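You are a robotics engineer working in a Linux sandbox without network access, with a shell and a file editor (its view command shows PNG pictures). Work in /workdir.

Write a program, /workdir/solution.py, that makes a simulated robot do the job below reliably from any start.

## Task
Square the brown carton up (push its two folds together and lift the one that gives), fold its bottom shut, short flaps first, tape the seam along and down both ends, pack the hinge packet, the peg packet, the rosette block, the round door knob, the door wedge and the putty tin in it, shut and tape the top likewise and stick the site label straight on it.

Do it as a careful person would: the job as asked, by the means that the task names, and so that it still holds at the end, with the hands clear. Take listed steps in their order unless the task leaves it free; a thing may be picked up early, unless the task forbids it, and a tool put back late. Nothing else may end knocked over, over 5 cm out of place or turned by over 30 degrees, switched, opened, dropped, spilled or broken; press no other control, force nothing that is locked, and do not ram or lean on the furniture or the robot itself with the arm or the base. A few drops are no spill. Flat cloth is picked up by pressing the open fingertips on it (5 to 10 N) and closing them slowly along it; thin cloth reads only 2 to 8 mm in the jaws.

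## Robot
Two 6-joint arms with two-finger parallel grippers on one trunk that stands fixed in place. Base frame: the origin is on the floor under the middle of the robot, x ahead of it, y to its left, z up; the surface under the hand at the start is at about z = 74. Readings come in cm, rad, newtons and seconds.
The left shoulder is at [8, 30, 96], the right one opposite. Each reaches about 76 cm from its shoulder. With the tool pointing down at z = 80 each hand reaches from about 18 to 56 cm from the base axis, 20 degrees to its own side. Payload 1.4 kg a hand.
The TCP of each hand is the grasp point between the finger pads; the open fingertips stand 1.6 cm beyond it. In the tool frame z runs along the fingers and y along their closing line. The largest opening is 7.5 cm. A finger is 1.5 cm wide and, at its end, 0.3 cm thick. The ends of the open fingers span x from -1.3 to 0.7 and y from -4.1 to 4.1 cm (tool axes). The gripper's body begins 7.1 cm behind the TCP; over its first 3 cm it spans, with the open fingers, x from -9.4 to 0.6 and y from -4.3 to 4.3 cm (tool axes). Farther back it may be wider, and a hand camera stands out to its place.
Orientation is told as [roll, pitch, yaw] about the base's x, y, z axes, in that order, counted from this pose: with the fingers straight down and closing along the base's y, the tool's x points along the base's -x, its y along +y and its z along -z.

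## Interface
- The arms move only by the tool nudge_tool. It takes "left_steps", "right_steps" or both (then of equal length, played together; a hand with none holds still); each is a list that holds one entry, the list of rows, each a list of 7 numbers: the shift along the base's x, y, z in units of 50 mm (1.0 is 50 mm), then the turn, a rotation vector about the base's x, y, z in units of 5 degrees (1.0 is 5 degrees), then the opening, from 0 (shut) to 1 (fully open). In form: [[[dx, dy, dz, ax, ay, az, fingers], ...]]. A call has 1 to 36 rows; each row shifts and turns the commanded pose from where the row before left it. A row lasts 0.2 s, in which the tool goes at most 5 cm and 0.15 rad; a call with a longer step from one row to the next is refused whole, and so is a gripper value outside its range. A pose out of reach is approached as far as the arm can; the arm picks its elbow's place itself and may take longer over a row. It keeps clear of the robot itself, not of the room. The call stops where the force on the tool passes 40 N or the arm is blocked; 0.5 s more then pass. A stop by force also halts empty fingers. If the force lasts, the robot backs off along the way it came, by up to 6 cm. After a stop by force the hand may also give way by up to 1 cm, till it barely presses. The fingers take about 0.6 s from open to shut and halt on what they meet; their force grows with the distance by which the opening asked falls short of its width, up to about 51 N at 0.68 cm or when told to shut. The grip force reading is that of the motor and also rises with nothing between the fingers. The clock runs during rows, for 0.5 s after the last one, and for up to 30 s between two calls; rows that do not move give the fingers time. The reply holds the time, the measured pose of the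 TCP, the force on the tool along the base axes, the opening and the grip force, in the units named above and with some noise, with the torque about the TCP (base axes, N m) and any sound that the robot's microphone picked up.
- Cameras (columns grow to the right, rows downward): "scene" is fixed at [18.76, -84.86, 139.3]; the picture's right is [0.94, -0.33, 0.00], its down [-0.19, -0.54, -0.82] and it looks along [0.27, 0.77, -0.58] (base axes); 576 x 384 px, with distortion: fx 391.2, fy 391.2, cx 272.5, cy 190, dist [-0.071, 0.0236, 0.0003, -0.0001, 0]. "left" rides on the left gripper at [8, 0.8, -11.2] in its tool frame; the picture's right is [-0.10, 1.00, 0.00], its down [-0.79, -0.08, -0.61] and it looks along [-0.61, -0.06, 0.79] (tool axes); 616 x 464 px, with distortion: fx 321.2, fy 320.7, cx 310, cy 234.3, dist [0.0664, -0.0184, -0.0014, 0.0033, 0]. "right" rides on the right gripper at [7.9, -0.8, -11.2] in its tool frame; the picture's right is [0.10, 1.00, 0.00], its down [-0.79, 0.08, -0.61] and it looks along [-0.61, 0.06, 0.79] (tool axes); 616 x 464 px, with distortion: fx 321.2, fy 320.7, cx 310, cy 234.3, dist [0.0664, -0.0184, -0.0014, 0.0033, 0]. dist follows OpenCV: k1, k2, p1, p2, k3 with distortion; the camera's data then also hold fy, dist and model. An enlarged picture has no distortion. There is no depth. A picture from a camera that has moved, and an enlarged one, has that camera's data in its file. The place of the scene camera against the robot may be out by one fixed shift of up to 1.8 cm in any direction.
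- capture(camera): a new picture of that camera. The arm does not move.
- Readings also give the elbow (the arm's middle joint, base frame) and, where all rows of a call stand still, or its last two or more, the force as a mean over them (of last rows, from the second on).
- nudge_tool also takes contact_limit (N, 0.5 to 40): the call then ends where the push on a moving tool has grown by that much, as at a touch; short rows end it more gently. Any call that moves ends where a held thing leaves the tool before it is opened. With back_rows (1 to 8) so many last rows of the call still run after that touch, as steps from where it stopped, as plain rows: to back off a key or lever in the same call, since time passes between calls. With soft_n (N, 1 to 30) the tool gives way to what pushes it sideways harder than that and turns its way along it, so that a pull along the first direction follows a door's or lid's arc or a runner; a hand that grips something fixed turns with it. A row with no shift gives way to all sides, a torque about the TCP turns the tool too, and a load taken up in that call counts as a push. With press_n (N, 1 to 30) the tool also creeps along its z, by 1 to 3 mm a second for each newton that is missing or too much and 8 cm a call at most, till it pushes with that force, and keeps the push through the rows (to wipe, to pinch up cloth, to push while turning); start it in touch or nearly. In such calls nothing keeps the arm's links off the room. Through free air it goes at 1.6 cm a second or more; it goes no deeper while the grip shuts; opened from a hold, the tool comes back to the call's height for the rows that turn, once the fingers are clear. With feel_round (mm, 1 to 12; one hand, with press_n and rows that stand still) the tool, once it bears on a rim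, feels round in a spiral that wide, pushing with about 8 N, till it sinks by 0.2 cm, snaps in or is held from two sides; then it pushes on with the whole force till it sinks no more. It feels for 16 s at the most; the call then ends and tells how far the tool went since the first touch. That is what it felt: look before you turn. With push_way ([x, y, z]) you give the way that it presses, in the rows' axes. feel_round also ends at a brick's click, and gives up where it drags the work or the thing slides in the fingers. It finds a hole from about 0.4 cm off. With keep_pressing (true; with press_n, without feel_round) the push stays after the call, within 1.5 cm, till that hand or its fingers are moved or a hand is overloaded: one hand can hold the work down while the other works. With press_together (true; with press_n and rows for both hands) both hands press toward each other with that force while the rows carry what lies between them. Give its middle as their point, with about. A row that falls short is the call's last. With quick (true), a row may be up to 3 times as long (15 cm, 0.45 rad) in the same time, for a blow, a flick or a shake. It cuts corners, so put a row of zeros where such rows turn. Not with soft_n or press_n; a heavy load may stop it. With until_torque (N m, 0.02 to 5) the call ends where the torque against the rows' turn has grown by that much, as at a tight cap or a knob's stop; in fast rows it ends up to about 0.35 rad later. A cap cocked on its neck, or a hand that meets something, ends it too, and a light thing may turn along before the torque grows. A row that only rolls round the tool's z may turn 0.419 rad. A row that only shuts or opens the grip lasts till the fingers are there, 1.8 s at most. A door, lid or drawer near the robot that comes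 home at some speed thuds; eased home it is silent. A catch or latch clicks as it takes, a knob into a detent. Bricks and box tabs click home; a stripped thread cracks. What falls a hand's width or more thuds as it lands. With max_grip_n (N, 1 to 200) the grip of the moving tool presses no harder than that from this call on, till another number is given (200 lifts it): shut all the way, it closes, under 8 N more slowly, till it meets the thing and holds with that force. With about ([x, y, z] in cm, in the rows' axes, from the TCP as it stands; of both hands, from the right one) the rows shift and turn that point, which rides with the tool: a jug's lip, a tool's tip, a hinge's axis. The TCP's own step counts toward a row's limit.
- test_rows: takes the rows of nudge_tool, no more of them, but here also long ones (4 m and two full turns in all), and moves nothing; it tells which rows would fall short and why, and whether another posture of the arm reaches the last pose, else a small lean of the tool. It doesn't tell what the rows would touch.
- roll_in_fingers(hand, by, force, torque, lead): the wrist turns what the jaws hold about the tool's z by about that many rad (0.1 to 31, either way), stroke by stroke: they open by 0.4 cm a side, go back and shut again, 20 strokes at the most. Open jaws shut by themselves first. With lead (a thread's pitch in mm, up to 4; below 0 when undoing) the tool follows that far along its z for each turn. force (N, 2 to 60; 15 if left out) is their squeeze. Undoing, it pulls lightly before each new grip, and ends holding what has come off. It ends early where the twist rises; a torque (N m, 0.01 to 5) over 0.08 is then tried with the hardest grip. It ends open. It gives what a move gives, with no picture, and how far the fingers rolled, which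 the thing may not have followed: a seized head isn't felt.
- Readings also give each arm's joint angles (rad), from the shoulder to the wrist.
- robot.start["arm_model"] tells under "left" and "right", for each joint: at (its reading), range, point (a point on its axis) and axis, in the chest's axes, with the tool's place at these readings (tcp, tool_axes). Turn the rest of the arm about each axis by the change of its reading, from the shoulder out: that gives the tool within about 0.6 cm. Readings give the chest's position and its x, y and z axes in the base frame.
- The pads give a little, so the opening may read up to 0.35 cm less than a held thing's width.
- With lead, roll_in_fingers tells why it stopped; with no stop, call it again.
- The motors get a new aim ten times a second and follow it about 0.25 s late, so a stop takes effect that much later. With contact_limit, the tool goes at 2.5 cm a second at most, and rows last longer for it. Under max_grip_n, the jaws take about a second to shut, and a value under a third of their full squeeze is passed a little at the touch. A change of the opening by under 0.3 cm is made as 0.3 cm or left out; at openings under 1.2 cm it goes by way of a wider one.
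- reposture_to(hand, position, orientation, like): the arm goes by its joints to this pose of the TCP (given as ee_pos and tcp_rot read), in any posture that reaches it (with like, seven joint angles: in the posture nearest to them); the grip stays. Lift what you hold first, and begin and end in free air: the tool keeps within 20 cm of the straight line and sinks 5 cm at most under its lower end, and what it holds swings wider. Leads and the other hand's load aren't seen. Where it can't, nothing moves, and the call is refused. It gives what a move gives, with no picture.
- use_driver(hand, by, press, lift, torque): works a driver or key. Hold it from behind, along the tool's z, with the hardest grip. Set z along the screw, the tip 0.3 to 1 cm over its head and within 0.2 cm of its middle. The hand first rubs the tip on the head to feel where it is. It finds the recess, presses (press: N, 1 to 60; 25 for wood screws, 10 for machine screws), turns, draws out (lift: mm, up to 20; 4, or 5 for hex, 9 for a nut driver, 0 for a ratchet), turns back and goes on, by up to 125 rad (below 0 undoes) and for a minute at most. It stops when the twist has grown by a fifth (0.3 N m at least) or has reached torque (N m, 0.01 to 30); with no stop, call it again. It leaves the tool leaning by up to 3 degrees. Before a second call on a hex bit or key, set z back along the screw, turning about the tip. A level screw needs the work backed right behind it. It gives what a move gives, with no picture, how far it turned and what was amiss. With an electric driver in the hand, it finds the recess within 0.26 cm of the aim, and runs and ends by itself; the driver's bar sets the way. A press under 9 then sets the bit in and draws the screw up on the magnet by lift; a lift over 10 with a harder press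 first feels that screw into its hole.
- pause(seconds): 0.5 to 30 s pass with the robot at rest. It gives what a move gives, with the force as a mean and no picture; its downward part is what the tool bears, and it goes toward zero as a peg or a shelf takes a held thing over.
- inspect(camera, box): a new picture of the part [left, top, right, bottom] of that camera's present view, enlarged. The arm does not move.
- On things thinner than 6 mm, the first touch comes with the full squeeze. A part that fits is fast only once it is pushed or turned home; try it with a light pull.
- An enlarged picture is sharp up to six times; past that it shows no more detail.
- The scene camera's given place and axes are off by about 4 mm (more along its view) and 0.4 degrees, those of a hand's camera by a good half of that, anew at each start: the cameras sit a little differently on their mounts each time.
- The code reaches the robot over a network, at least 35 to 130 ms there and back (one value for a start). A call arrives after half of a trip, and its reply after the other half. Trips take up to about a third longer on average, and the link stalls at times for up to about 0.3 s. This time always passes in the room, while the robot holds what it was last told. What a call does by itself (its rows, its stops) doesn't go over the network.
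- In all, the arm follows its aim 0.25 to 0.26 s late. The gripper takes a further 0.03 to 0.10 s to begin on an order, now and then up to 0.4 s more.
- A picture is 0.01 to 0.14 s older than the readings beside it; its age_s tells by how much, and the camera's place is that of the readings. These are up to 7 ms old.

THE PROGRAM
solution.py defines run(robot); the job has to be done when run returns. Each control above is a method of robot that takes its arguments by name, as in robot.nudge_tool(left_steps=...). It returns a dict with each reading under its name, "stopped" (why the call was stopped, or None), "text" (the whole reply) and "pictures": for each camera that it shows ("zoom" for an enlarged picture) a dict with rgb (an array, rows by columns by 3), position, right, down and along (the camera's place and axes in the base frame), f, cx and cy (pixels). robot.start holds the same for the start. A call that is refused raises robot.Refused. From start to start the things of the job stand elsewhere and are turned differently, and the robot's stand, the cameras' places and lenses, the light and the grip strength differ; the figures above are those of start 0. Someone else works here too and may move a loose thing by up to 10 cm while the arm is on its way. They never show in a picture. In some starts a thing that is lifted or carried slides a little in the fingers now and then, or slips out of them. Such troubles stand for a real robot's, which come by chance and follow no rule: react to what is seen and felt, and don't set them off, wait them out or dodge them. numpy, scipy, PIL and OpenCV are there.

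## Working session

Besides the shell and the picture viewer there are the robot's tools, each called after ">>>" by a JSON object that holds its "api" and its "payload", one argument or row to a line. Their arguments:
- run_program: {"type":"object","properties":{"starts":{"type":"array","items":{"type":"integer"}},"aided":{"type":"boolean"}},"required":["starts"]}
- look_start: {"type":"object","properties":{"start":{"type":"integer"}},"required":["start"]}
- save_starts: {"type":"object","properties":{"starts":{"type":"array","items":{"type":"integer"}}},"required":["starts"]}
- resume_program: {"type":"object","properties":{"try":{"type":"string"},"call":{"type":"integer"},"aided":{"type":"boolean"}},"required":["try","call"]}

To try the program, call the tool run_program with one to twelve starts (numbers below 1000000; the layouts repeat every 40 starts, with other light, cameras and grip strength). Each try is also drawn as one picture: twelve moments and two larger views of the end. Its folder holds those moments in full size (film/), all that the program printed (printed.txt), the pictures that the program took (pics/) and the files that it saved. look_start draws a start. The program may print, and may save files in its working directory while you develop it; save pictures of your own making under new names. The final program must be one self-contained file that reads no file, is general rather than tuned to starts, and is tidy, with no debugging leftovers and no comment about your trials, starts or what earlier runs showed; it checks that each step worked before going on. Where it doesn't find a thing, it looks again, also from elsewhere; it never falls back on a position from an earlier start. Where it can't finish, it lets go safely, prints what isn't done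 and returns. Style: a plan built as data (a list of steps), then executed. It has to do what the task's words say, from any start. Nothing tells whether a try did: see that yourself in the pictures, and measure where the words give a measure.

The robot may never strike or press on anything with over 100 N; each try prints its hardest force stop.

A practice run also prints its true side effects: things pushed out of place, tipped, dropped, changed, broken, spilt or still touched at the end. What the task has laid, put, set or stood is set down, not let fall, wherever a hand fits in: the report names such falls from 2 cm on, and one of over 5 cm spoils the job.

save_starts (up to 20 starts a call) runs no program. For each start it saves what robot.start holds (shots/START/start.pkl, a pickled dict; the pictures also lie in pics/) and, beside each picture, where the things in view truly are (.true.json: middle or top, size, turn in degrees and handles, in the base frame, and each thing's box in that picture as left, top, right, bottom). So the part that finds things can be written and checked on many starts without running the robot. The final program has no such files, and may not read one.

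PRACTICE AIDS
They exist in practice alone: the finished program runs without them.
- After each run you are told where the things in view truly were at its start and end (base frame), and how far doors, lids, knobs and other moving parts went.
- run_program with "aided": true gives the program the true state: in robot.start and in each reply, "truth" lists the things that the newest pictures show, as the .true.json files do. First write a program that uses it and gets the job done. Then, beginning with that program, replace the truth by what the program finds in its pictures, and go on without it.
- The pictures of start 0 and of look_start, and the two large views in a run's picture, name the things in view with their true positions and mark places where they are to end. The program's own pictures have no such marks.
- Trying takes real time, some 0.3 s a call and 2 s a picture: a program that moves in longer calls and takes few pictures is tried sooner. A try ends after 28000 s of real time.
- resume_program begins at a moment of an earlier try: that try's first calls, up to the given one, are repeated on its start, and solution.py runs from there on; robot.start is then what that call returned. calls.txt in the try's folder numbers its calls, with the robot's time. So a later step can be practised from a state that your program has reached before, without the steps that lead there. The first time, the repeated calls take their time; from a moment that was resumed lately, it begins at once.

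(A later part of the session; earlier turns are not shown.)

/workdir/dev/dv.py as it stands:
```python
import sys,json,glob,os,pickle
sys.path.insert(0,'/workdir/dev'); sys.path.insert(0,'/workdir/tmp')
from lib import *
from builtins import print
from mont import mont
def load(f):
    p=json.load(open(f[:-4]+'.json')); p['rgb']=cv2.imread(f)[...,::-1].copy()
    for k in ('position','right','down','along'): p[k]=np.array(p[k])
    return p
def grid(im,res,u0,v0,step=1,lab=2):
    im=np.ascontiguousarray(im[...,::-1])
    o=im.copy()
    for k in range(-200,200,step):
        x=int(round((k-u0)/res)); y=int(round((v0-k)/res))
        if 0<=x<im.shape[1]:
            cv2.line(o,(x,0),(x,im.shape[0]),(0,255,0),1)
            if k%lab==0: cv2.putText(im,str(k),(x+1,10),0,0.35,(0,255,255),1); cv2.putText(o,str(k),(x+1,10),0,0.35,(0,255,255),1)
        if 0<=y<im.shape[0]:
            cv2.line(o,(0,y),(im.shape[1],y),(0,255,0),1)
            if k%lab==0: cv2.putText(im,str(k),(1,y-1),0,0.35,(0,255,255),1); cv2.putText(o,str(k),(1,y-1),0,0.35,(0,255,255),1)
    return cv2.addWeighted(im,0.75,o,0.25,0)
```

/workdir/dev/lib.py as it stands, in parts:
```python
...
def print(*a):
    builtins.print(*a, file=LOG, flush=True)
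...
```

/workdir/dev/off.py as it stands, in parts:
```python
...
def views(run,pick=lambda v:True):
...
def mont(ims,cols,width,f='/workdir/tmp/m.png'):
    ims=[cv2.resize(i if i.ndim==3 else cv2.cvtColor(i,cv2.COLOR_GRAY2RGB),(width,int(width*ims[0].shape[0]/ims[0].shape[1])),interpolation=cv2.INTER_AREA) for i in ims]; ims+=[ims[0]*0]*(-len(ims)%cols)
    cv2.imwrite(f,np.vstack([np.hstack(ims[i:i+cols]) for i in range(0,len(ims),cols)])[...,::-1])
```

```bash
cd /workdir; cat dev/s1.py dev/e12.py dev/s3.py dev/s2.py dev/t1.py dev/geo.py
```

```text
def square(b):
    c,e,n,yaw=flat_frame(b)
    RL=rpy(-25,0,yaw); RR=rpy(-5,-20,yaw)
    low=lambda: tipof(b,'right')
    pl=c-12.7*e; pr=c+30.0*e-n*0.5
    b.move(left=[(tip(pl+6*Z,RL),RL,0)],right=[(tip(pr+12*Z,RR),RR,0),(tip(pr+6*Z,RR),)])
    b.move(left=[(tip(pl+1.5*Z,RL),)],right=[(tip(pr+1.5*Z,RR),)],step=1.5)
    b.move(left=[(tip(pl-.3*Z,RL),)],right=[(tip(pr-.1*Z,RR),)],step=.4,rest=1)
    zr=low()[2]-TABLE
    pr=pr+Z*(zr+.3)
    b.move(right=[(tip(pr,RR),),(tip(pr-2.5*e,RR),),(None,None,None,-4*e)],step=0.5)
    pr=pr+e*((low()-pr)@e)
    b.move(right=[(tip(pr,RR),None,None,-9*e),(tip(pr+1.8*Z,RR),)],step=0.5)
    b.move(right=[(None,None,None,-e*28)],left=[(None,None,None,e*22)])
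    th=180-b.truth['brown carton back wall']['now']; print('th',round(th,1))
    assert th>4 or DRY
    B=pr-17*e
    def arc(a,R=RR,s=2.5):
        return against(B+17*(e*np.cos(np.radians(a))+Z*np.sin(np.radians(a)))+.7*Z-.5*e,-e,R,s)
    b.move(right=[(arc(12,s=.7),None,None,-14*e),(arc(25,s=1.2),None,None,-7*e),(arc(40,s=2),None,None,-4*e),(arc(60),None,None,-2.5*e),(arc(75),),(arc(88),)],left=[(None,None,None,12*e),(None,None,None,6*e),(None,None,None,3*e)],step=1.5); carton_state(b,'88')
    b.move(right=[(arc(a),None,None,0*e) for a in (70,50,35,22)]+[(arc(22)+2*e,)],step=2); carton_state(b,'22')
    RF=rpy(30,-18,yaw)
    def fork(a,up=0.0,w=5.0):
        E=B+17*(e*np.cos(np.radians(a))+Z*np.sin(np.radians(a)))+(.7+up)*Z-.5*e
        return E-Z*w/2-e*w/2/np.tan(np.radians(max(a,60)))+RF[:,1]*w/2-RF[:,2]*1.6
    b.move(right=[(arc(22)+2*e+5*Z,),(fork(22,4)+3.2*e,RF,5/7.5),(fork(22,0)+3.2*e,)],step=2)
    b.move(right=[(fork(a,0),None,None,-2.5*e-Z*(a>50)*2) for a in (22,40,60,75,90)],step=1.5); carton_state(b,'90')
    B=B+8*e
    b.move(left=[(tip(pl+1.2*Z,RL),None,None,2*e),(tip(pl+8*e+1.2*Z,RL),)],right=[(None,),(fork(90),)],step=1.5); carton_state(b,'shift')
    b.move(right=[(fork(97),None,None,-1.5*e-6*Z)],step=1); b.show('press',['right']); carton_state(b,'press')
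    b.move(left=[(tip(pl+2*Z+4*e,RL),None,None,0*e),(tip(pl+10*Z-3*e,RL),),(vec(33,30,100),rpy())]); carton_state(b,'lfree')
    assert DRY or b.truth['brown carton back wall']['now']<100
    b.move(right=[(fork(a),None,None,-1*e-6*Z) for a in (110,122,135,139)],step=1.5,rest=1); b.show('135',['right']); carton_state(b,'135')
    b.move(right=[(fork(a,.3),None,None,0*e) for a in (125,110,95,80)],step=1.0); carton_state(b,'80')
    b.move(right=[(fork(72,1),),(fork(72,6)+3*e,),(vec(30,-30,100),rpy(),0)],step=2)
    true_box(b,say='rel')


def stand_up(b,to,gam=50,bend=20):
    m,a,s=true_box(b) if not DRY else (vec(44,-5,82.6),Y,Z)
    yaw=np.degrees(np.arctan2(a[1],a[0]))-90
    def tool(rot,yaw):
        F=turn(Z,yaw)@turn(Y,rot)
        return frame(F@vec(np.cos(np.radians(gam)),-np.sin(np.radians(gam)),0),F@Z)
    n=np.cross(a,Z)
    p0=m+s*8.6+4*a-10.9*n; R=tool(bend,yaw)
    b.move(left=[(p0-R[:,2]*7+Z*3,R,0.7),(p0-R[:,2]*5,),(p0,)],step=2.5); b.show('at',['left'])
    b.move(left=[(p0+Z*2.5,None,.45),(p0+Z*4,None,.2),(p0+Z*5.5+n,None,0)],rest=2,step=1); b.show('grip',['left']); true_box(b,say='grip')
    p1=to+vec(8.6,4,0)
    def at(rot,lift=0):
        f=(rot-bend)/(90-bend); r=np.radians(rot)
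        p=p0+n+(p1-p0-n)*f; p[2]=TABLE+24.5*np.sin(r)+15.5*np.cos(r)+lift
        return p,tool(rot,yaw*(1-f))
    b.move(left=[at(30),at(45),at(60),at(75),at(86,1)],step=2); b.show('86',['left']); true_box(b,say='86')
    b.move(left=[at(90,-.5)],step=1); true_box(b,say='down')
    p,R=b.aim['left']
    b.move(left=[(p,R,.8)],rest=3); true_box(b,say='open')
    b.move(left=[(p+vec(-.7,2,5),turn(Y,-20)@R),(p+vec(-10,16,7),turn(Y,-25)@R)],step=1.5); true_box(b,say='rel')


def twist(b,to,yaw):
    m,a,s=true_box(b,say='before')
    sg={'left':1,'right':-1}
    ya=np.degrees(np.arctan2(a[1],a[0]))-90; ys=np.degrees(np.arctan2(s[1],s[0]))
    def at(h,ya,ys,up=0,m=m):
        return m*vec(1,1,0)+turn(Z,ya)@Y*12*sg[h]+Z*(98.3+up),rpy(0,-33,ys)
    def both(f,**o): b.move(**{h:f(h) for h in HANDS},**o)
    both(lambda h:[(at(h,ya,ys,6.5)[0]+Y*sg[h]*8,at(h,ya,ys)[1],1),at(h,ya,ys,6),at(h,ya,ys)],step=2.5); b.show('at'); true_box(b,say='at')
    both(lambda h:[(None,None,0)],rest=2); b.show('grip'); true_box(b,say='grip')
    both(lambda h:[at(h,-15,30,0,to)]); b.show('135'); true_box(b,say='135')
    both(lambda h:[at(h,yaw,yaw,0,to)]); b.show('90'); true_box(b,say='90')
    b.memo['box']=(to+87.6*Z,turn(Z,yaw)@Y,turn(Z,yaw)@X)
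    both(lambda h:[(None,None,.6)],rest=2); true_box(b,say='open')
    both(lambda h:[at(h,yaw,yaw,6,to)]); true_box(b,say='up')


def end_on(out,beta):
    z=-Z*np.cos(np.radians(beta))-out*np.sin(np.radians(beta))
    return frame(z,np.cross(out,Z))


def short_flaps(b):
    m,a,s=true_box(b,say='start')
    assert abs(a@s)<.17 or DRY
    def at(h,psi,r=6.0):
        out=a if h=='left' else -a
        R=end_on(out,np.interp(psi,[0,90,130],[50,45,35]))
        p=m+out*12.2+Z*4.9+r*(Z*np.cos(np.radians(psi))-out*np.sin(np.radians(psi)))
        return tip(p,R),R
    def both(f,**o): b.move(**{h:f(h) for h in HANDS},**o)
    sg={'left':1,'right':-1}
    both(lambda h:[(at(h,0)[0]+a*sg[h]*5+4*Z,at(h,0)[1],1),(at(h,0)[0]+a*sg[h]*2,)]); b.show('pre'); true_box(b,say='pre')
    def force(h,psi):
        return -(a*sg[h]*np.cos(np.radians(psi))+Z*np.sin(np.radians(psi)))*5.5*min(1,psi/45)
    both(lambda h:[(*at(h,psi),None,force(h,psi)) for psi in range(10,151,20)],step=1.5,rest=1); true_box(b,say='over')
    both(lambda h:[(*at(h,p),None,0*Z) for p in (120,100,80,60,30)]+[(at(h,0)[0]+a*sg[h]*8,)],step=1.5); true_box(b,say='rel')
def overbend(b,top,hold=0):
    m,a,s=true_box(b)
    sg={'left':1,'right':-1}
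    def at(h,psi,r=6.3):
        out=a*sg[h]
        R=end_on(out,np.interp(psi,[0,90,130,160],[50,45,35,12]))
        p=m+out*12.1+Z*4.9+r*(Z*np.cos(np.radians(psi))-out*np.sin(np.radians(psi)))
        return tip(p,R),R
    def both(f,**o): b.move(**{h:f(h) for h in HANDS},**o)
    def force(h,psi):
        return -(a*sg[h]*np.cos(np.radians(psi))+Z*np.sin(np.radians(psi)))*5.5
    both(lambda h:[(*at(h,45),1),at(h,70),at(h,90)]+[(*at(h,psi),None,force(h,psi)) for psi in np.linspace(100,top,5)],step=1.5,rest=1); b.show(str(top)); true_box(b,say='over')
    if hold:
        b.wait(hold); b.show('held'); true_box(b,say='held')
    both(lambda h:[(*at(h,p),None,0*Z) for p in (110,90,70,45)],step=1.5); true_box(b,say='rel')
def long_try(b):
    m,a,s=true_box(b,say='start')
    s=np.cross(a,Z)
    sg={'left':1,'right':-1}
    def at(h,psi,r=6.5):
        out=a*sg[h]; side=s*sg[h]; c,sn=np.cos(np.radians(psi)),np.sin(np.radians(psi))
        R=end_on(out,55)
        if h=='right': R=turn(Z,-15)@R
        nrm=side*c+Z*sn
        p=m+side*8.6+Z*5.2+r*(Z*c-side*sn)+nrm*np.interp(psi,[0,30],[1.2 if h=='left' else .6,.3])+out*np.interp(psi,[0,30,55,85],[-2,-.5,1,4])
        return tip(p,R),R,0,-nrm*11*np.clip(psi/25,0,1)
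    def both(f,**o): b.move(**{h:f(h) for h in HANDS},**o)
    both(lambda h:[(at(h,0)[0]+a*sg[h]*12+4*Z-s*sg[h]*8,),(at(h,0)[0]+a*sg[h]*18+s*sg[h]*1+2*Z,at(h,0)[1],0),(at(h,0)[0]+a*sg[h]*15+s*sg[h]*2.5,),(at(h,0)[0]+s*sg[h]*2,)]); b.show('pre'); true_box(b,say='pre')
    for psi in (12,24,36,48,60,75,90):
        both(lambda h:[at(h,psi-6),at(h,psi)],step=1.5); b.show(str(psi)); m2,a2,s2=true_box(b,say=str(psi))
        assert DRY or a2@a>.95
def run(robot):
    play(robot,[(square,),(stand_up,vec(42,0,0)),(twist,vec(38.5,0,0),3),(short_flaps,),(overbend,105,30),(overbend,120,30),(overbend,140),(long_try,)],2)
def long_flaps(b):
    m,a,s=true_box(b,say='start')
    s=np.cross(a,Z); top=m+5.2*Z
    sg={'left':1,'right':-1}; BETA={'left':72,'right':60}
    def at(h,psi,rot,op,y,f=0,beta=None,r=6.0,grip=None,along=0,box=None):
        top_,a_=box or (top,a)
        side=-np.cross(a_,Z)*sg[h]; c,sn=np.cos(np.radians(psi)),np.sin(np.radians(psi)); nrm=side*c+Z*sn
        Q=turn(np.cross(side,Z),rot); R=Q@end_on(a_*sg[h],beta or BETA[h])
        p=top_+side*8.6+r*(Z*c-side*sn)+nrm*.18+a_*sg[h]*y-Q@side*op/2
        return tip(p,R),R,op/7.5 if grip is None else grip,-nrm*f-a_*sg[h]*along
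    def both(f,**o): b.move(**{h:f(h) for h in HANDS},**o)
    for h in HANDS: b.point[h]=vec(0,0,.5)
    Y0=8.5
    both(lambda h:[(top+a*sg[h]*14+Z*12.2,end_on(a*sg[h],55),.8),at(h,0,0,0,10,r=11,grip=.8,beta=60),at(h,0,0,0,Y0,grip=.8)]); b.show('pre'); true_box(b,say='pre')
    both(lambda h:[(None,None,0)],rest=3); b.show('pinch'); true_box(b,say='pinch')
    assert DRY or min(b.r[h+'_opening'] for h in HANDS)>.1
    t0,y0=top,np.degrees(np.arctan2(a[1],a[0]))-90
    goal=vec(38.5,-4,top[2])
    def box(f): return t0+(goal-t0)*f,turn(Z,y0+(12-y0)*f)@Y
    both(lambda h:[at(h,v,v,0,Y0,4*(v>0),along=-3*np.cos(np.radians(v))*(v>0),box=box(f)) for v,f in ((0,.4),(12,.4),(24,.5),(36,.7),(48,.9),(58,1),(64,1))],step=1.5); b.show('64'); true_box(b,say='A')
    top,a=box(1); m=top-5.2*Z; s=np.cross(a,Z); b.memo['box']=(m,a,s)
    b.move(left=[at('left',v,v,0,Y0,f) for v,f in ((52,2),(40,1),(30,0))],right=[at('right',62,62,0,Y0,2)],step=1.5); b.show('back'); true_box(b,say='back')
    b.move(left=[(None,None,.45),at('left',28,28,0,10,r=10.5,grip=.45)],step=2.5); b.show('out'); true_box(b,say='out')
    L=lambda psi,rot,op,f,r=6.3: at('left',psi,rot,op,8.5,f,40,r)
    b.move(left=[L(12,-5,7.5,0,r=9.8),L(14,-10,7.5,0,r=6.5)]); b.show('hook'); true_box(b,say='hook')
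    b.move(left=[L(28,-10,7.5,1),L(40,-10,7.5,3),L(52,-8,7.5,5),L(62,0,6.3,6),(*L(64,0,6.2,0)[:3],-12*Z)],right=[(None,)]*4+[(None,None,None,0*Z)],step=1.5); b.show('62'); true_box(b,say='62')
    b.move(right=[(None,None,.18),at('right',62,62,0,13,r=7,grip=.18),at('right',50,35,0,14,beta=50,r=9,grip=.18)],step=2); b.show('rout'); m2,a2,s2=true_box(b,say='rout')
    b.move(left=[(*L(v,0,2*(8.6-6.3*np.sin(np.radians(v))),0)[:3],-f*Z) for v,f in ((72,14),(81,15),(90,19))],step=1); b.show('hold'); m2,a2,s2=true_box(b,say='hold')
    b.move(right=swing('right',b.aim['right'],(vec(30,-33,98),rpy()),3))
    assert DRY or a2@a>.97 and np.linalg.norm(m2-m)<2.5
def gun_pose(b):
    if DRY: return b.memo.get('gun',(vec(45.9,-35.3,76.9),turn(Z,5)))
    old=b.truth.pop('blue tape gun',None)
    for c in ('right','scene'):
        if 'blue tape gun' not in b.truth: b.look(c)
    if 'blue tape gun' not in b.truth: print('gun unseen')
    g=b.truth.setdefault('blue tape gun',old or dict(centre=[45.9,-35.3,76.9],yaw=5.0,tilt=0)); print('gun',g['centre'],g['yaw'],g['tilt'])
    return vec(*g['centre']),turn(Z,g['yaw'])


def take_gun(b,gR,gp=vec(-7,-1.7,.1)):
    o,G=gun_pose(b)
    p,R=o+G@gp,G@gR
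    b.move(right=[(p-R[:,2]*4+5*Z,R,0.7),(p-R[:,2]*3.5,)],step=2.5)
    b.move(right=[(p,)],step=1,settle=1)
    b.move(right=[(None,None,0)],rest=4); b.show('gun',['right'])
    o,G=gun_pose(b); p,R=b.pose('right'); gp,gR=G.T@(p-o),G.T@R; print(gp)
    b.load['right']=(5.0,gR.T@(vec(1,0,0)-gp)); b.point['right']=gR.T@(ROLLER-gp)
    b.memo.update(gp=gp,gR=gR)


def regrasp(b):
    take_gun(b,rpy(0,-35,0))
    gp,gR=b.memo['gp'],b.memo['gR']
    p,R=b.aim['right']; G=turn(Z,-88); q=vec(28.5,-33,p[2])
    b.move(right=[(p+Z*11,),(q+Z*11,G@gR),(q+Z*2.5,)])
    b.move(right=[(q-Z*.3,)],step=.6,rest=1)
    b.load['right']=(0,Z*0)
    b.move(right=[(None,None,.8)],rest=3)
    b.memo['gun']=(q-G@gp,G)
    b.move(right=[(q+Z*8,),(q+Z*9,rpy(0,0,30)),(q+Z*9,G@rpy(0,0,180))],turn_step=.14)
    take_gun(b,rpy(0,0,180))
    p,R=b.aim['right']
    b.move(right=[(p+Z*14,)])


def gun_at(b,roller,T,phi):
    G=gun_frame(T,phi)
    return roller+G@(b.memo['gp']-ROLLER),G@b.memo['gR']
def true_roller(b):
    p,R=b.pose('right'); G=R@b.memo['gR'].T
    if DRY or 'blue tape gun' not in b.seen: return p+R@b.point['right'],G
    g=b.seen['blue tape gun']; c=vec(*g['centre']); d=vec(*g['handles'][0])-c
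    e=G@vec(-9.3,-1.74,0); G=Rot.from_rotvec(np.cross(unit(e),unit(d))).as_matrix()@G
    return c+G@ROLLER,G


def taping(b):
    top,a=b.memo['seam']; s=np.cross(a,Z)
    def st(tag,pt=None):
        if pt is not None: spot(b,'scene',pt,50)
        m2,a2,_=true_box(b)
        p,R=b.pose('right'); ro=p+R@b.point['right']; d=ro-top; t,G=true_roller(b); e=t-top
        print(tag,'read',vec(d@a,d@s,d[2]).round(1),'true',vec(e@a,e@s,e[2]).round(1),'phi %.0f'%np.degrees(np.arctan2(G[:,0]@a,-G[2,0])),'P',b.felt('right').round(1),'m',(m2+5.4*Z-top).round(1),(a2-a).round(2),[round(t['now']) for n,t in b.truth.items() if n.endswith(('k bottom flap','front bottom flap'))])
        return t,G
    def at(y,z,phi,f=0*Z):
        G=b.memo['C']@gun_frame(a,phi)
        return top+a*y+Z*z+b.memo['off']+G@(b.memo['gp']-ROLLER),G@b.memo['gR'],None,f
    return top,a,st,at


def tape_a(b):
    m,a,s=true_box(b,say='box')
    b.memo.update(seam=(m+5.4*Z,a),off=np.zeros(3),C=np.eye(3)); rr=1.2
    top,a,st,at=taping(b)
    b.move(right=[at(-16,-5,8)],step=1.5,settle=1); t,G=st('near')
    b.memo['C']=gun_frame(a,8)@G.T; b.move(right=[at(-16,-5,8)],step=1.5,settle=1); t,G=st('near')
    b.memo['off']=top-16*a-5*Z-t; print(b.memo['off']); b.move(right=[at(-15,-5,8)],step=1.5,settle=1); st('near')
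    b.move(right=[at(-13.4,-5,8),at(-13.4,-5,8,5.5*a)],step=.5,rest=2); st('touch')
    b.move(right=[at(-13.4,-.5,8,5.5*a),at(-13.4,1,8,2*a),at(-12.2,1.6,5,1*a),at(-11.5,1.3,0,-2*Z),at(-11,rr,0,-8*Z),at(-3,rr,0,-8*Z+a)],step=.8); st('top')
    p,R=b.aim['left']
    b.move(left=[(p,None,None,0*Z),(p+3*Z,)],step=1); st('free',top)
    b.move(left=[(p+5*Z+10*a,)]+swing('left',(p+5*Z+10*a,R),(vec(14,62,98),rpy(0,0,60)),3))


def tape_b(b):
    top,a,st,at=taping(b); rr=1.2
    b.move(right=[at(4,rr,-5,-7*Z+a),at(12,rr,-15,-6*Z+a)],step=1); st('end')
    b.memo['C']=turn(Z,11)@b.memo['C']
    b.move(right=[at(13,rr+.5,-15),at(16,2,-30),at(16,1,-48)],step=1.5,settle=1); t,G=st('air')
    b.memo['off']=b.memo['off']+top+16*a+Z-t; print(b.memo['off'])
    b.move(right=[at(15,-2,-50)],step=1); st('low',top+5*a)
    for y in (14,13,12):
        b.move(right=[at(y,-2,-50)],step=.5); st('in')
    for y,z in ((11.5,-4),(11,-6)):
        b.move(right=[at(y,z,-50)],step=.5); st('down')
    for phi in (-45,-35,-25):
        b.move(right=[at(11+max(0,phi+39)*.045,-6,phi)],step=.6); st('cut')
    b.move(right=[at(16,-6,-25),at(16,3,-25)],step=1); st('off',top+5*a)
    b.move(right=[at(10,8,-10),at(-15,8,0)])
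    b.move(left=swing('left',b.aim['left'],watch(top+12*a-3*Z,-a-.5*Z+.3*X,26))); spot(b,'left',top+12*a-3*Z,130); spot(b,'scene',top,60)
import sys; sys.path.insert(0,'/workdir/dev')
from dv import *
def end_on(out,beta):
    z=-Z*np.cos(np.radians(beta))-out*np.sin(np.radians(beta))
    return frame(z,np.cross(out,Z))
HAND=np.array([(0,0,1,.8),(-.6,0,-.5,1.5),(-1.5,0,-2.5,2.3),(-4.5,0,-4.5,2.3),(-1.5,2,-6.5,2.5),(-1.5,-2,-6.5,2.5),(-7,2,-6.5,2.5),(-7,-2,-6.5,2.5),(-4.4,0,-10,3),(-4.4,0,-13.5,3),(-4.4,0,-17,3.2),(8,0,-11.2,1.7),(4,0,-11,.8),(1,0,-11,.8)])
def balls(h,p,R):
    q,mg=joints(h,p,R); _,_,P,A=chain(h,q); sg=1 if h=='left' else -1
    seg=lambda a,b,r,n:[(*(a+(b-a)*t),r) for t in np.linspace(0,1,n)]
    B=[(*(p+R@v[:3]),v[3]) for v in HAND]+seg(P[4],P[4]+A[4]*sg*7.3,3.1,3)+seg(P[3],P[3]+A[4]*sg*7,3.3,2)+seg(P[2],P[3],4.3,6)+seg(P[1],P[2],4.6,6)+[(*P[2],5.5),(*P[0],6)]
    return np.array(B),mg
def gap(A,B): return (np.linalg.norm(A[:,None,:3]-B[None,:,:3],axis=2)-A[:,None,3]-B[None,:,3]).min()
GUN=np.array([(u,-1.7,0,1.9) for u in (-14,-11,-8,-5)]+[(3.4+2.8*np.cos(t),.8+2.8*np.sin(t),0,3.3) for t in np.arange(6)*1.047]+[(10,-3,0,3),(14.15,-5,1.5,1.4),(14.15,-5,-1.5,1.4)])
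def gunballs(top,a,y,z,phi,gp,gR):
    G=gun_frame(a,phi); o=top+a*y+Z*z-G@ROLLER
    B,mg=balls('right',o+G@gp+Z,G@gR)
    return np.vstack([B,np.column_stack([o+GUN[:,:3]@G.T,GUN[:,3]])]),mg
```

View /workdir/start0/pics/000_scene.png

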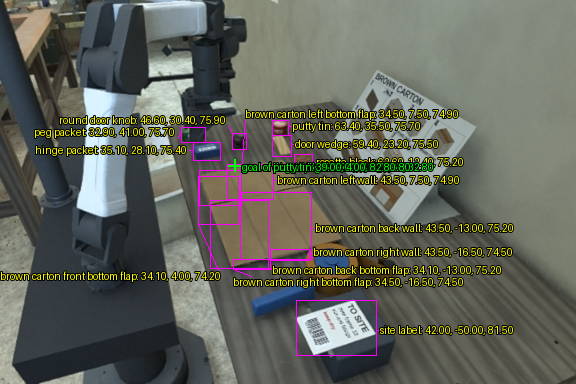

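```bash
cd /workdir; sed -n '241,250p;311,412p' dev/lib.py; cat dev/lay.py; python3 - <<'E'
import json
d=json.load(open('shots/0/pics/000_scene.true.json'))
for t in (d if isinstance(d,list) else d.get('things',d)): print(t)
E
```

```text
def cam_pose(target, direction, dist, up_yaw=0.0):
    """Tool pose at which the hand camera looks at target along direction from dist."""
    a = unit(direction)
    right = unit(np.cross(Z, a)) if abs(a[2]) < 0.98 else turn(Z, up_yaw) @ Y
    C = np.column_stack([right, np.cross(a, right), a])
    T = np.column_stack([vec(0, 1, 0), vec(-0.79, 0, -0.613), vec(-0.613, 0, 0.79)])
    R = Rot.from_matrix(C @ T.T).as_matrix()
    return np.asarray(target, float) - a * dist - R @ vec(8, 0, -11.2), R


def tip(p, R):
    return np.asarray(p, float) - R[:, 2] * 1.6


def tipof(b, h, side=0.0):
    p, R = b.pose(h)
    return p + 1.6 * R[:, 2] + side * R[:, 1]


def flat_frame(b):
    b.look('scene')
    c = b.truth['brown carton']
    a = np.radians(c['yaw'])
    return vec(*c['centre'][:2], TABLE), vec(np.cos(a), np.sin(a), 0), vec(-np.sin(a), np.cos(a), 0), c['yaw'] + 90


def theta(b):
    b.look('scene')
    T = b.truth
    return 180 - T['brown carton back wall']['now']


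ROLLER = vec(14.15, -5.05, 0)


def gun_frame(T, phi):
    s, c = np.sin(np.radians(phi)), np.cos(np.radians(phi))
    u, v = -Z * c + T * s, -Z * s - T * c
    return np.column_stack([u, v, np.cross(u, v)])


def watch(target, direction, dist):
    """Tool pose whose camera sees target in the free half of the picture."""
    a = unit(direction)
    eye = np.asarray(target, float) - a * dist
    a = turn(np.cross(a, Z), 16) @ a
    return cam_pose(eye, a, 0.0)


def spot(b, cam, point, half=60):
    pic = b.look(cam)
    u, v = np.nan_to_num(project(pic, point), nan=100.0)
    H, W = pic['rgb'].shape[:2]
    u, v = np.clip(u, half * 4 / 3, W - half * 4 / 3), np.clip(v, half, H - half)
    return b.zoom(cam, [u - half * 4 / 3, v - half, u + half * 4 / 3, v + half])


LEN, WID, HGT, FLAP = 24.0, 17.0, 10.0, 8.4


def true_carton(b, cams=('scene',), say=''):
    """Middle and axes (top, left, back) of the squared carton, from the truth."""
    if DRY:
        return vec(44, -3, 87.6), turn(Y, 90)
    old = b.truth
    b.truth = {}
    for c in cams:
        b.look(c)
    T = b.truth
    b.truth = {**old, **T}
    sk = [t['now'] if 'back' not in n else 180 - t['now'] for n, t in T.items() if n.endswith('wall')]
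    b.seen = T
    b.memo['theta'] = np.mean(sk) if sk else b.memo.get('theta', 90.0)
    s = np.radians(90 - b.memo['theta'])
    side = vec(0, -np.sin(s), np.cos(s))
    wall = dict(front=(-side * WID / 2, Z), back=(side * WID / 2, -Z), left=(Y * LEN / 2, -Y), right=(-Y * LEN / 2, Y))
    A, B = [], []
    for n, t in T.items():
        w = n.split()[2:]
        if not n.startswith('brown carton') or w == ['inside']:
            continue
        p, inward = wall[w[0] if w else 'front']
        if len(w) == 3:
            e, a = (X if w[1] == 'top' else -X), np.radians(t['now'])
            p = p + e * (5.2 if w[0] in ('front', 'back') else 4.85) + 4.2 * (e * np.cos(a) + inward * np.sin(a))
        A.append(p)
        B.append(t['centre'])
    A, B = np.array(A), np.array(B)
    R, res = Rot.align_vectors(B - B.mean(0), A - A.mean(0))
    C = R.as_matrix()
    m = B.mean(0) - C @ A.mean(0)
    if say:
        print(f'<{say}> m={m} top={C[:, 0]} left={C[:, 1]} n={len(A)} res={res:.2f} ' + ' '.join(''.join(w[0] for w in n.split()[2:]) + f"={t['now']:.0f}" for n, t in sorted(T.items()) if 'now' in t))
    return m, C


def finger_edges():
    """Points on the long edges of the shut fingers, in tool axes."""
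    h = np.linspace(-1.6, 4.6, 63)
    back = np.interp(h, [-1.6, 0, 2.5, 3.8, 4.6], [-0.6, -2, -4.5, -6.5, -9.4])
    side = 0.3 + 0.305 * (h + 1.6)
    return np.vstack([np.column_stack([x, s * side, -h]) for x in (back, 0.7 - 0.07 * (h + 1.6)) for s in (1, -1)])


def against(edge, way, R, depth):
    """TCP position at which the shut fingers, depth below a level edge, touch it from the side opposite to way."""
    pts = finger_edges() @ R.T
    level = pts[:, 2].min() + depth
    reach = (pts[pts[:, 2] <= level] @ way).max()
    along = np.cross(Z, way)
    return edge - Z * level - way * reach - along * (1.2 * R[:, 2] @ along)

import sys; sys.path.insert(0,'/workdir/dev')
from dv import *
def things(k):
    T={}
    for c in('scene','left','right'):
        for t in json.load(open(f'/workdir/shots/{k}/pics/000_{c}.true.json'))['things']: T[t['name']]=t
    return T
def draw(k,S=3.2):
    im=np.full((int(90*S),int(150*S*.83),3),255,np.uint8); px=lambda p:(int((66-p[1])*S),int((92-p[0])*S))
    def rect(c,sz,yaw,col,fill=False):
        R=turn(Z,yaw)[:2,:2]; P=[px(np.array(c[:2])+R@vec(a*sz[0]/2,b*sz[1]/2)) for a,b in((1,1),(1,-1),(-1,-1),(-1,1))]
        cv2.fillPoly(im,[np.array(P)],col) if fill else cv2.polylines(im,[np.array(P)],True,col,1)
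    for y in(30,-30):
        cv2.circle(im,px((6,y)),3,(0,0,0),-1); cv2.circle(im,px((6,y)),int(49*S),(200,200,200),1)
    cv2.line(im,px((22,70)),px((22,-70)),(0,0,0),1)
    T=things(k)
    for n,t in T.items():
        if n=='brown carton':
            a=np.radians(t['yaw']); rect(np.array(t['centre'][:2])+8.5*vec(np.cos(a),np.sin(a)),(41,27),t['yaw'],(140,190,230),True)
    for n,t in T.items():
        if not n.startswith('brown') and 'size' in t: rect(t['centre'],t['size'],t['yaw'],(200,0,0) if 'gun' in n else (0,0,200) if 'label' in n or 'leaf' in n else (0,130,0),n.split()[-1] not in('gun','feeder','leaflet'))
    rect((39,0),(17,24),0,(0,0,0)); cv2.putText(im,str(k),(5,15),0,.6,(0,0,0),2); im[:,0]=0
    return im
if __name__=='__main__':
    cv2.imwrite('/workdir/tmp/m.png',np.vstack([np.hstack([draw(k) for k in range(r*4,r*4+4)]) for r in range(5)]))
{'name': 'brown carton', 'centre': [43.5, 4.0, 74.2], 'size': [24.0, 10.1, 0.4], 'yaw': -90.0, 'tilt': 0, 'foot_top_z': [74.0, 74.3]}
{'name': 'hinge packet', 'centre': [35.1, 28.1, 75.4], 'size': [8.0, 4.8, 2.8], 'yaw': -179.0, 'tilt': 0, 'foot_top_z': [74.0, 76.8], 'box': [193, 142, 220, 160]}
{'name': 'brown carton inside', 'top': [39.0, 4.0, 82.8], 'size': [22.8, 15.8], 'yaw': -90.0}
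{'name': 'peg packet', 'centre': [32.9, 41.0, 75.7], 'size': [7.5, 4.5, 3.4], 'yaw': -21.0, 'tilt': 0, 'foot_top_z': [74.0, 77.4], 'box': [181, 127, 205, 142]}
{'name': 'rosette block', 'centre': [62.6, 12.4, 75.2], 'size': [5.6, 5.6, 2.4], 'yaw': -23.0, 'tilt': 0, 'foot_top_z': [74.0, 76.4], 'box': [294, 154, 312, 168]}
{'name': 'round door knob', 'centre': [46.6, 30.4, 75.9], 'size': [4.8, 4.8, 3.9], 'yaw': 103.0, 'tilt': 0, 'foot_top_z': [74.0, 77.9], 'box': [232, 133, 246, 149]}
{'name': 'door wedge', 'centre': [59.4, 23.2, 75.5], 'size': [8.4, 3.6, 3.0], 'yaw': -88.0, 'tilt': 0, 'foot_top_z': [74.0, 77.0], 'box': [272, 135, 291, 156]}
{'name': 'putty tin', 'centre': [63.4, 35.5, 75.7], 'size': [5.4, 5.4, 3.4], 'yaw': -34.0, 'tilt': 0, 'foot_top_z': [74.0, 77.4], 'box': [272, 120, 288, 135]}
{'name': 'site label', 'centre': [42.0, -50.0, 81.5], 'size': [7.6, 11.4, 0.0], 'yaw': -90.0, 'tilt': 0, 'foot_top_z': [81.4, 81.6], 'box': [296, 300, 376, 355]}
{'name': 'brown carton back bottom flap', 'centre': [34.1, -13.0, 75.2], 'handles': [[30.6, -16.9, 75.2]], 'moves': 'turns', 'axis': [0.0, -1.0, 0.0], 'pivot': [38.4, -13.0, 75.2], 'now': 0.0, 'shut_open': [90.0, 0.0], 'box': [210, 200, 268, 268]}
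{'name': 'brown carton front bottom flap', 'centre': [34.1, 4.0, 74.2], 'handles': [[30.6, 7.9, 74.2]], 'moves': 'turns', 'axis': [0.0, 1.0, 0.0], 'pivot': [38.4, 4.0, 74.2], 'now': 0.0, 'shut_open': [90.0, 0.0], 'box': [198, 176, 238, 224]}
{'name': 'brown carton left bottom flap', 'centre': [34.5, 7.5, 74.9], 'handles': [[31.0, 4.8, 75.0]], 'moves': 'turns', 'axis': [0.0, -1.0, 0.03], 'pivot': [38.8, 7.5, 74.9], 'now': 0.0, 'shut_open': [90.0, 0.0], 'box': [199, 170, 241, 205]}
{'name': 'brown carton right bottom flap', 'centre': [34.5, -16.5, 74.5], 'handles': [[31.0, -13.8, 74.4]], 'moves': 'turns', 'axis': [0.0, 1.0, -0.03], 'pivot': [38.8, -16.5, 74.5], 'now': -0.0, 'shut_open': [90.0, 0.0], 'box': [233, 259, 270, 269]}
{'name': 'brown carton back wall', 'centre': [43.5, -13.0, 75.2], 'moves': 'turns', 'axis': [-1.0, 0.0, 0.0], 'pivot': [43.5, -25.0, 75.0], 'now': 178.0, 'shut_open': [90.0, 0.0], 'box': [240, 192, 311, 259]}
{'name': 'brown carton left wall', 'centre': [43.5, 7.5, 74.9], 'moves': 'turns', 'axis': [-1.0, 0.0, 0.0], 'pivot': [43.5, -1.0, 75.0], 'now': 2.0, 'shut_open': [90.0, 0.0], 'box': [227, 164, 273, 199]}
{'name': 'brown carton right wall', 'centre': [43.5, -16.5, 74.5], 'moves': 'turns', 'axis': [-1.0, 0.0, 0.0], 'pivot': [43.5, -8.0, 74.3], 'now': 2.0, 'shut_open': [90.0, 0.0], 'box': [270, 249, 309, 260]}
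```

```bash
cd /workdir; python3 dev/lay.py; ls tmp | head -50; ls runs | tail -14; ls runs/057_start0
```

```text
a.png
a.py
ba_056_start0.pkl
ba_056_start1.pkl
ba_056_start2.pkl
ba_056_start3.pkl
cmp.py
cmp2.py
cmp3.py
cmp4.py
dry
k.py
kp.py
kp2.py
lay.py
log.txt
m.png
m0.png
m1.png
meet.py
meet2.py
mont.py
pick.py
r1.py
rec.txt
ref0.pkl
ref1.pkl
ref2.pkl
ref3.pkl
reg.py
sc.py
t.py
t1.py
tab.py
056_start0
056_start1
056_start2
056_start3
057_start0
057_start1
057_start2
057_start3
057_start4
057_start5
057_start6
057_start7
057_start8
057_start9
calls.txt
film
film.png
index.pkl
log.txt
pics
printed.txt
solution.py
state.pkl
sums.pkl
views.pkl
```

View /workdir/tmp/m.png

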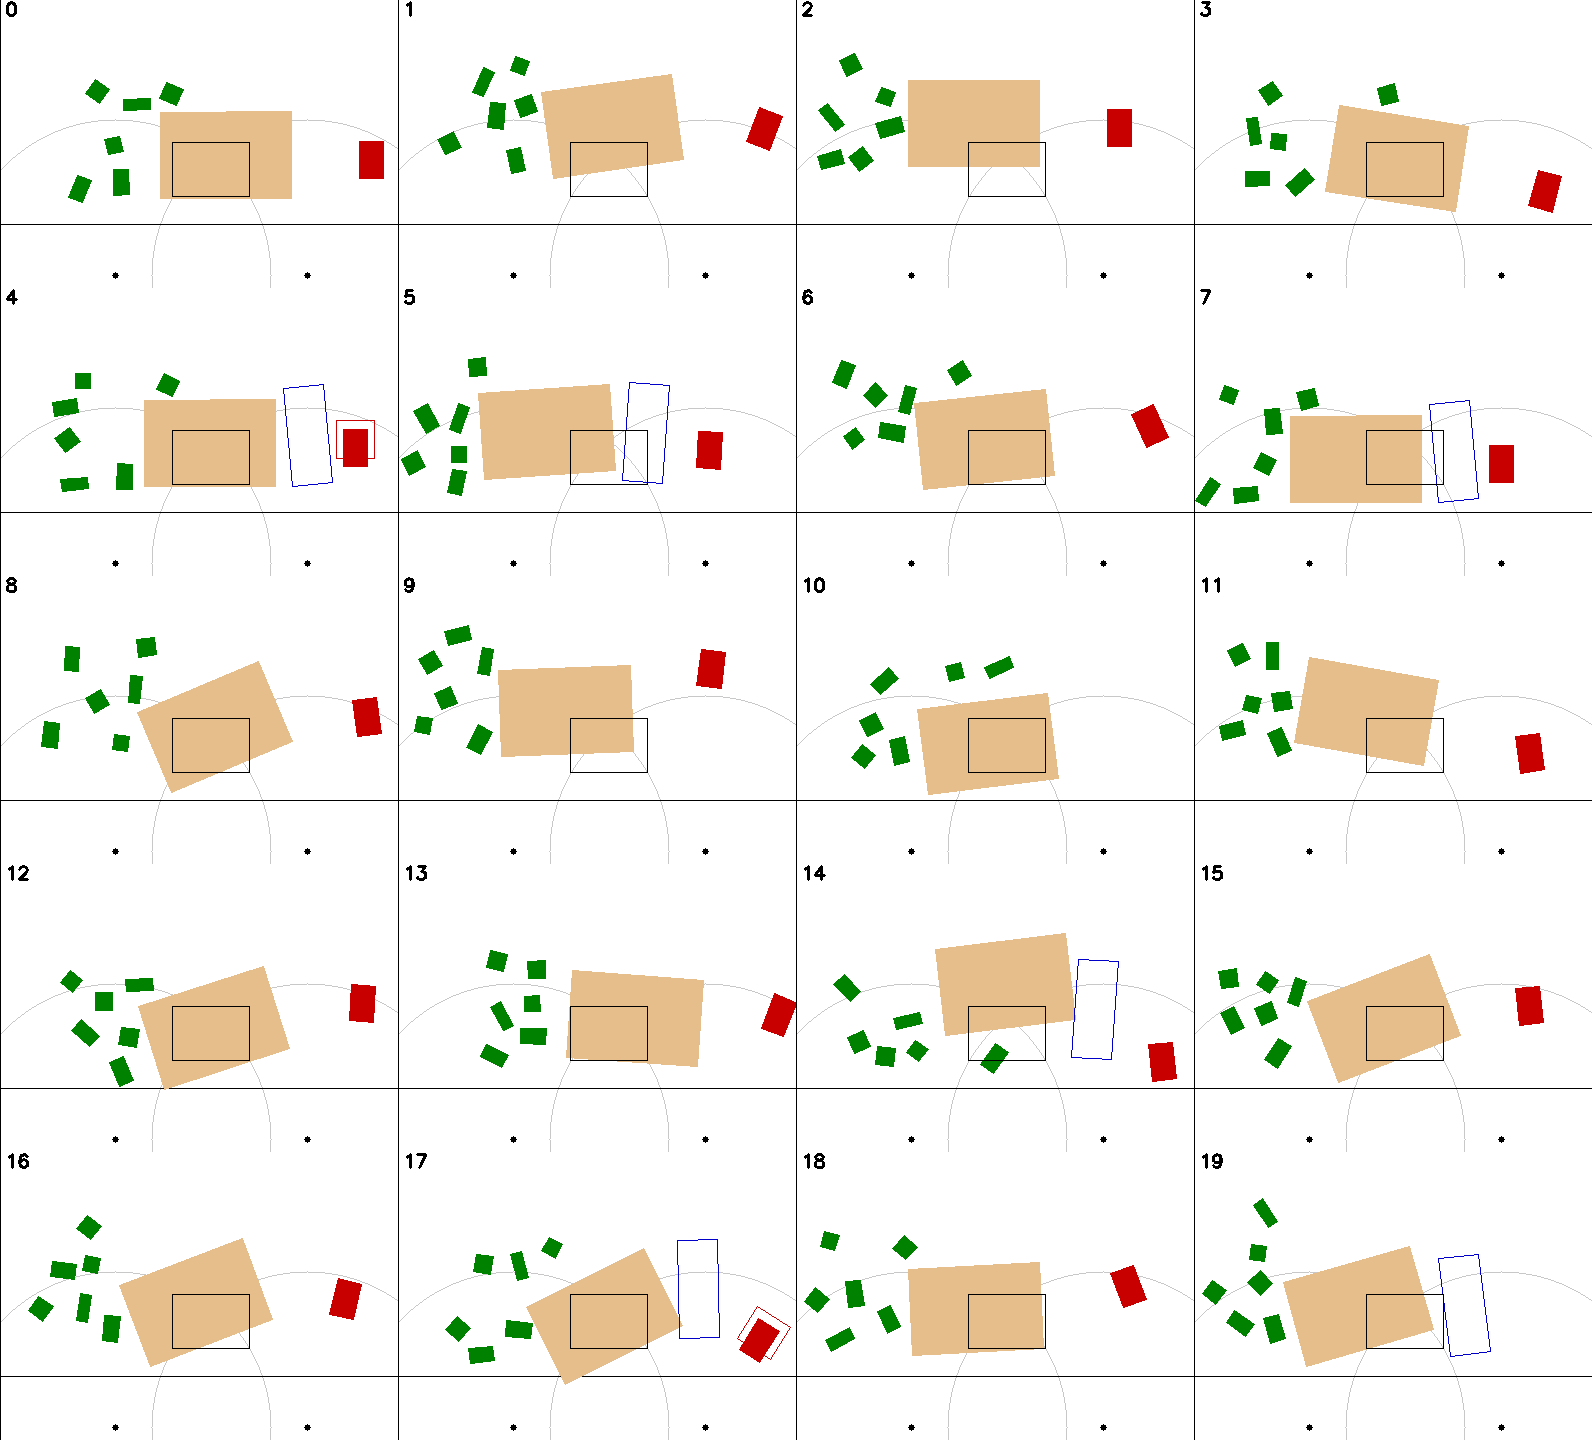

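```bash
cd /workdir; python3 - <<'E'
import sys; sys.path.insert(0,'dev')
from off import *
ims=[]
for k in range(10):
    V,D=views(f'057_start{k}',lambda v:v.camera=='scene')
    ims.append(V[0].rgb); print(k,V[0].eye,V[0].lens[0,0].round(),V[0].rgb.shape,V[1].rgb.shape)
mont(ims,4,400)
E
```

```text
0 [ 18.07 -85.4  139.01] 391.0 (384, 576, 3) (384, 576, 3)
1 [ 15.1   61.28 171.89] 388.0 (384, 576, 3) (384, 576, 3)
2 [  9.01 112.55 163.21] 502.0 (384, 576, 3) (384, 576, 3)
3 [  9.66  59.49 171.59] 365.0 (384, 576, 3) (384, 576, 3)
4 [ 25.37 -56.06 170.6 ] 326.0 (384, 576, 3) (384, 576, 3)
5 [ 27.12  77.18 164.04] 385.0 (384, 576, 3) (384, 576, 3)
6 [ 26.3  -63.95 163.49] 343.0 (384, 576, 3) (384, 576, 3)
7 [-27.47  82.02 186.46] 502.0 (384, 576, 3) (384, 576, 3)
8 [ 19.73 -72.13 161.65] 368.0 (384, 576, 3) (384, 576, 3)
9 [ 28.25  88.53 148.84] 413.0 (384, 576, 3) (384, 576, 3)
```

View /workdir/tmp/m.png

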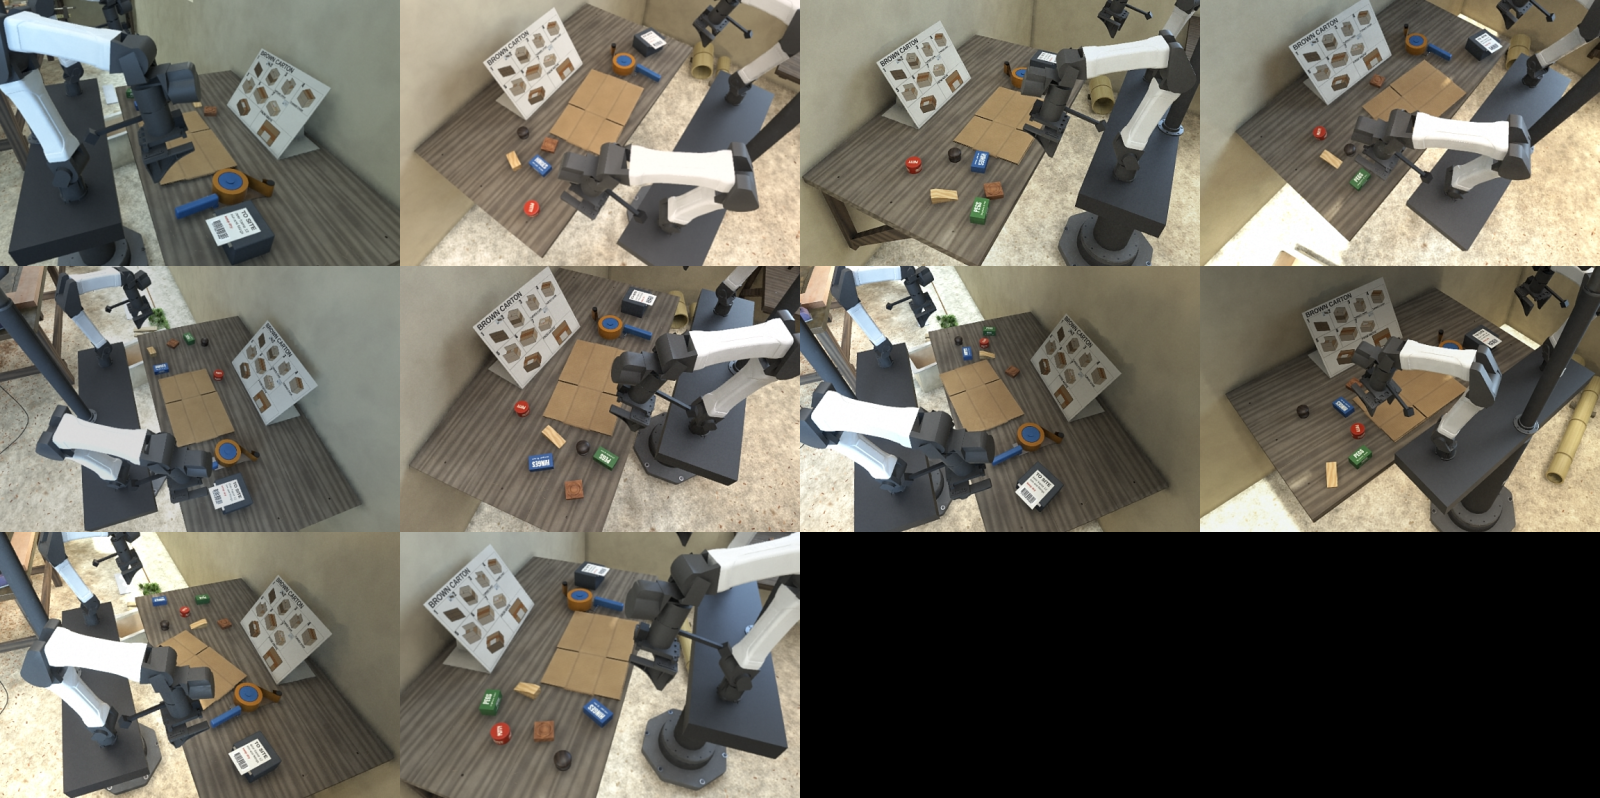

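```bash
cd /workdir; python3 - <<'E'
import sys; sys.path.insert(0,'dev')
from off import *
E=[25,36,35,23,23.5,24,28.5,18,31,35]
for k in range(10):
    T=pickle.load(open(f'runs/057_start{k}/views.pkl','rb'))['truth']
    print(k,E[k],*[f"{n.split()[-1]} {T[n]['centre'][:2]} {T[n]['yaw']}" for n in('brown carton','blue tape gun','label feeder','site label','carton leaflet') if n in T])
print([ (n,t.get('size')) for n,t in T.items() if 'carton ' not in n])
print(T['blue tape gun'],T.get('carton leaflet'))
E
cat tmp/tab.py | head -30
```

```text
0 25 carton [43.5, 4.0] -90.0 gun [45.9, -35.3] 5.0 feeder [44.6, -50.0] -90.0 label [42.0, -50.0] -90.0
1 36 carton [51.4, 7.5] -82.0 gun [53.4, -29.9] -4.0 feeder [54.2, -49.6] -111.0 label [51.7, -48.6] -111.0
2 35 carton [53.5, 19.0] -90.0 gun [55.9, -20.3] 5.0 feeder [54.6, -35.0] -90.0 label [52.0, -35.0] -90.0
3 23 carton [43.7, 10.9] -99.0 gun [58.0, -25.0] 2.0 feeder [34.7, -44.4] -105.0 label [32.2, -43.7] -105.0 leaflet [79.3, 8.0] -95.0
4 23.5 carton [43.5, 9.0] -90.0 gun [45.9, -30.3] 5.0 feeder [44.6, -45.0] -90.0 label [42.0, -45.0] -90.0
5 24 carton [46.5, 27.8] -86.0 gun [46.8, -11.6] -4.0 feeder [43.9, -31.5] -93.0 label [41.3, -31.4] -93.0
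6 28.5 carton [43.7, 15.5] -84.0 gun [53.8, -25.4] 8.0 feeder [51.3, -43.7] -66.0 label [48.9, -44.7] -66.0
7 18 carton [38.5, 24.0] -90.0 gun [40.9, -15.3] 5.0 feeder [39.6, -30.0] -90.0 label [37.0, -30.0] -90.0
8 31 carton [41.5, 6.6] -67.0 gun [56.1, -27.3] 12.0 feeder [50.4, -48.3] -82.0 label [47.9, -48.6] -82.0
9 35 carton [49.5, 22.0] -88.0 gun [60.5, -12.6] -7.0 feeder [65.6, -32.2] -97.0 label [63.0, -31.9] -97.0
[('brown carton', [24.0, 10.1, 0.4]), ('hinge packet', [8.0, 4.8, 2.8]), ('peg packet', [7.5, 4.5, 3.4]), ('rosette block', [5.6, 5.6, 2.4]), ('round door knob', [4.8, 4.8, 3.9]), ('door wedge', [8.4, 3.6, 3.0]), ('putty tin', [5.4, 5.4, 3.4]), ('site label', [7.6, 11.4, 0.0]), ('blue tape gun', [30.7, 12.5, 5.8]), ('label feeder', [12.0, 11.8, 7.5])]
{'name': 'blue tape gun', 'centre': [60.5, -12.6, 76.9], 'size': [30.7, 12.5, 5.8], 'yaw': -7.0, 'tilt': 0, 'foot_top_z': [74.0, 79.8], 'handles': [[51.0, -13.2, 76.9]]} None
import sys; sys.path.insert(0,'/workdir/dev')
from dv import *
ims=[]
for k in range(20):
    p=load(f'/workdir/shots/{k}/pics/000_scene.png'); r=.45
    im=unwarp(p,vec(105,90,74),-Y*r,-X*r,int(180/r),int(100/r))[...,::-1].copy()
    for x in(20,40,60,80): cv2.line(im,(0,int((105-x)/r)),(400,int((105-x)/r)),(0,255,0),1)
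    for y in(-60,0,60): cv2.line(im,(int((90-y)/r),0),(int((90-y)/r),300),(0,255,0),1)
    cv2.putText(im,str(k),(5,15),0,.6,(0,0,255),2); ims.append(im)
cv2.imwrite('/workdir/tmp/m.png',np.vstack([np.hstack(ims[i:i+4]) for i in range(0,20,4)]))
```

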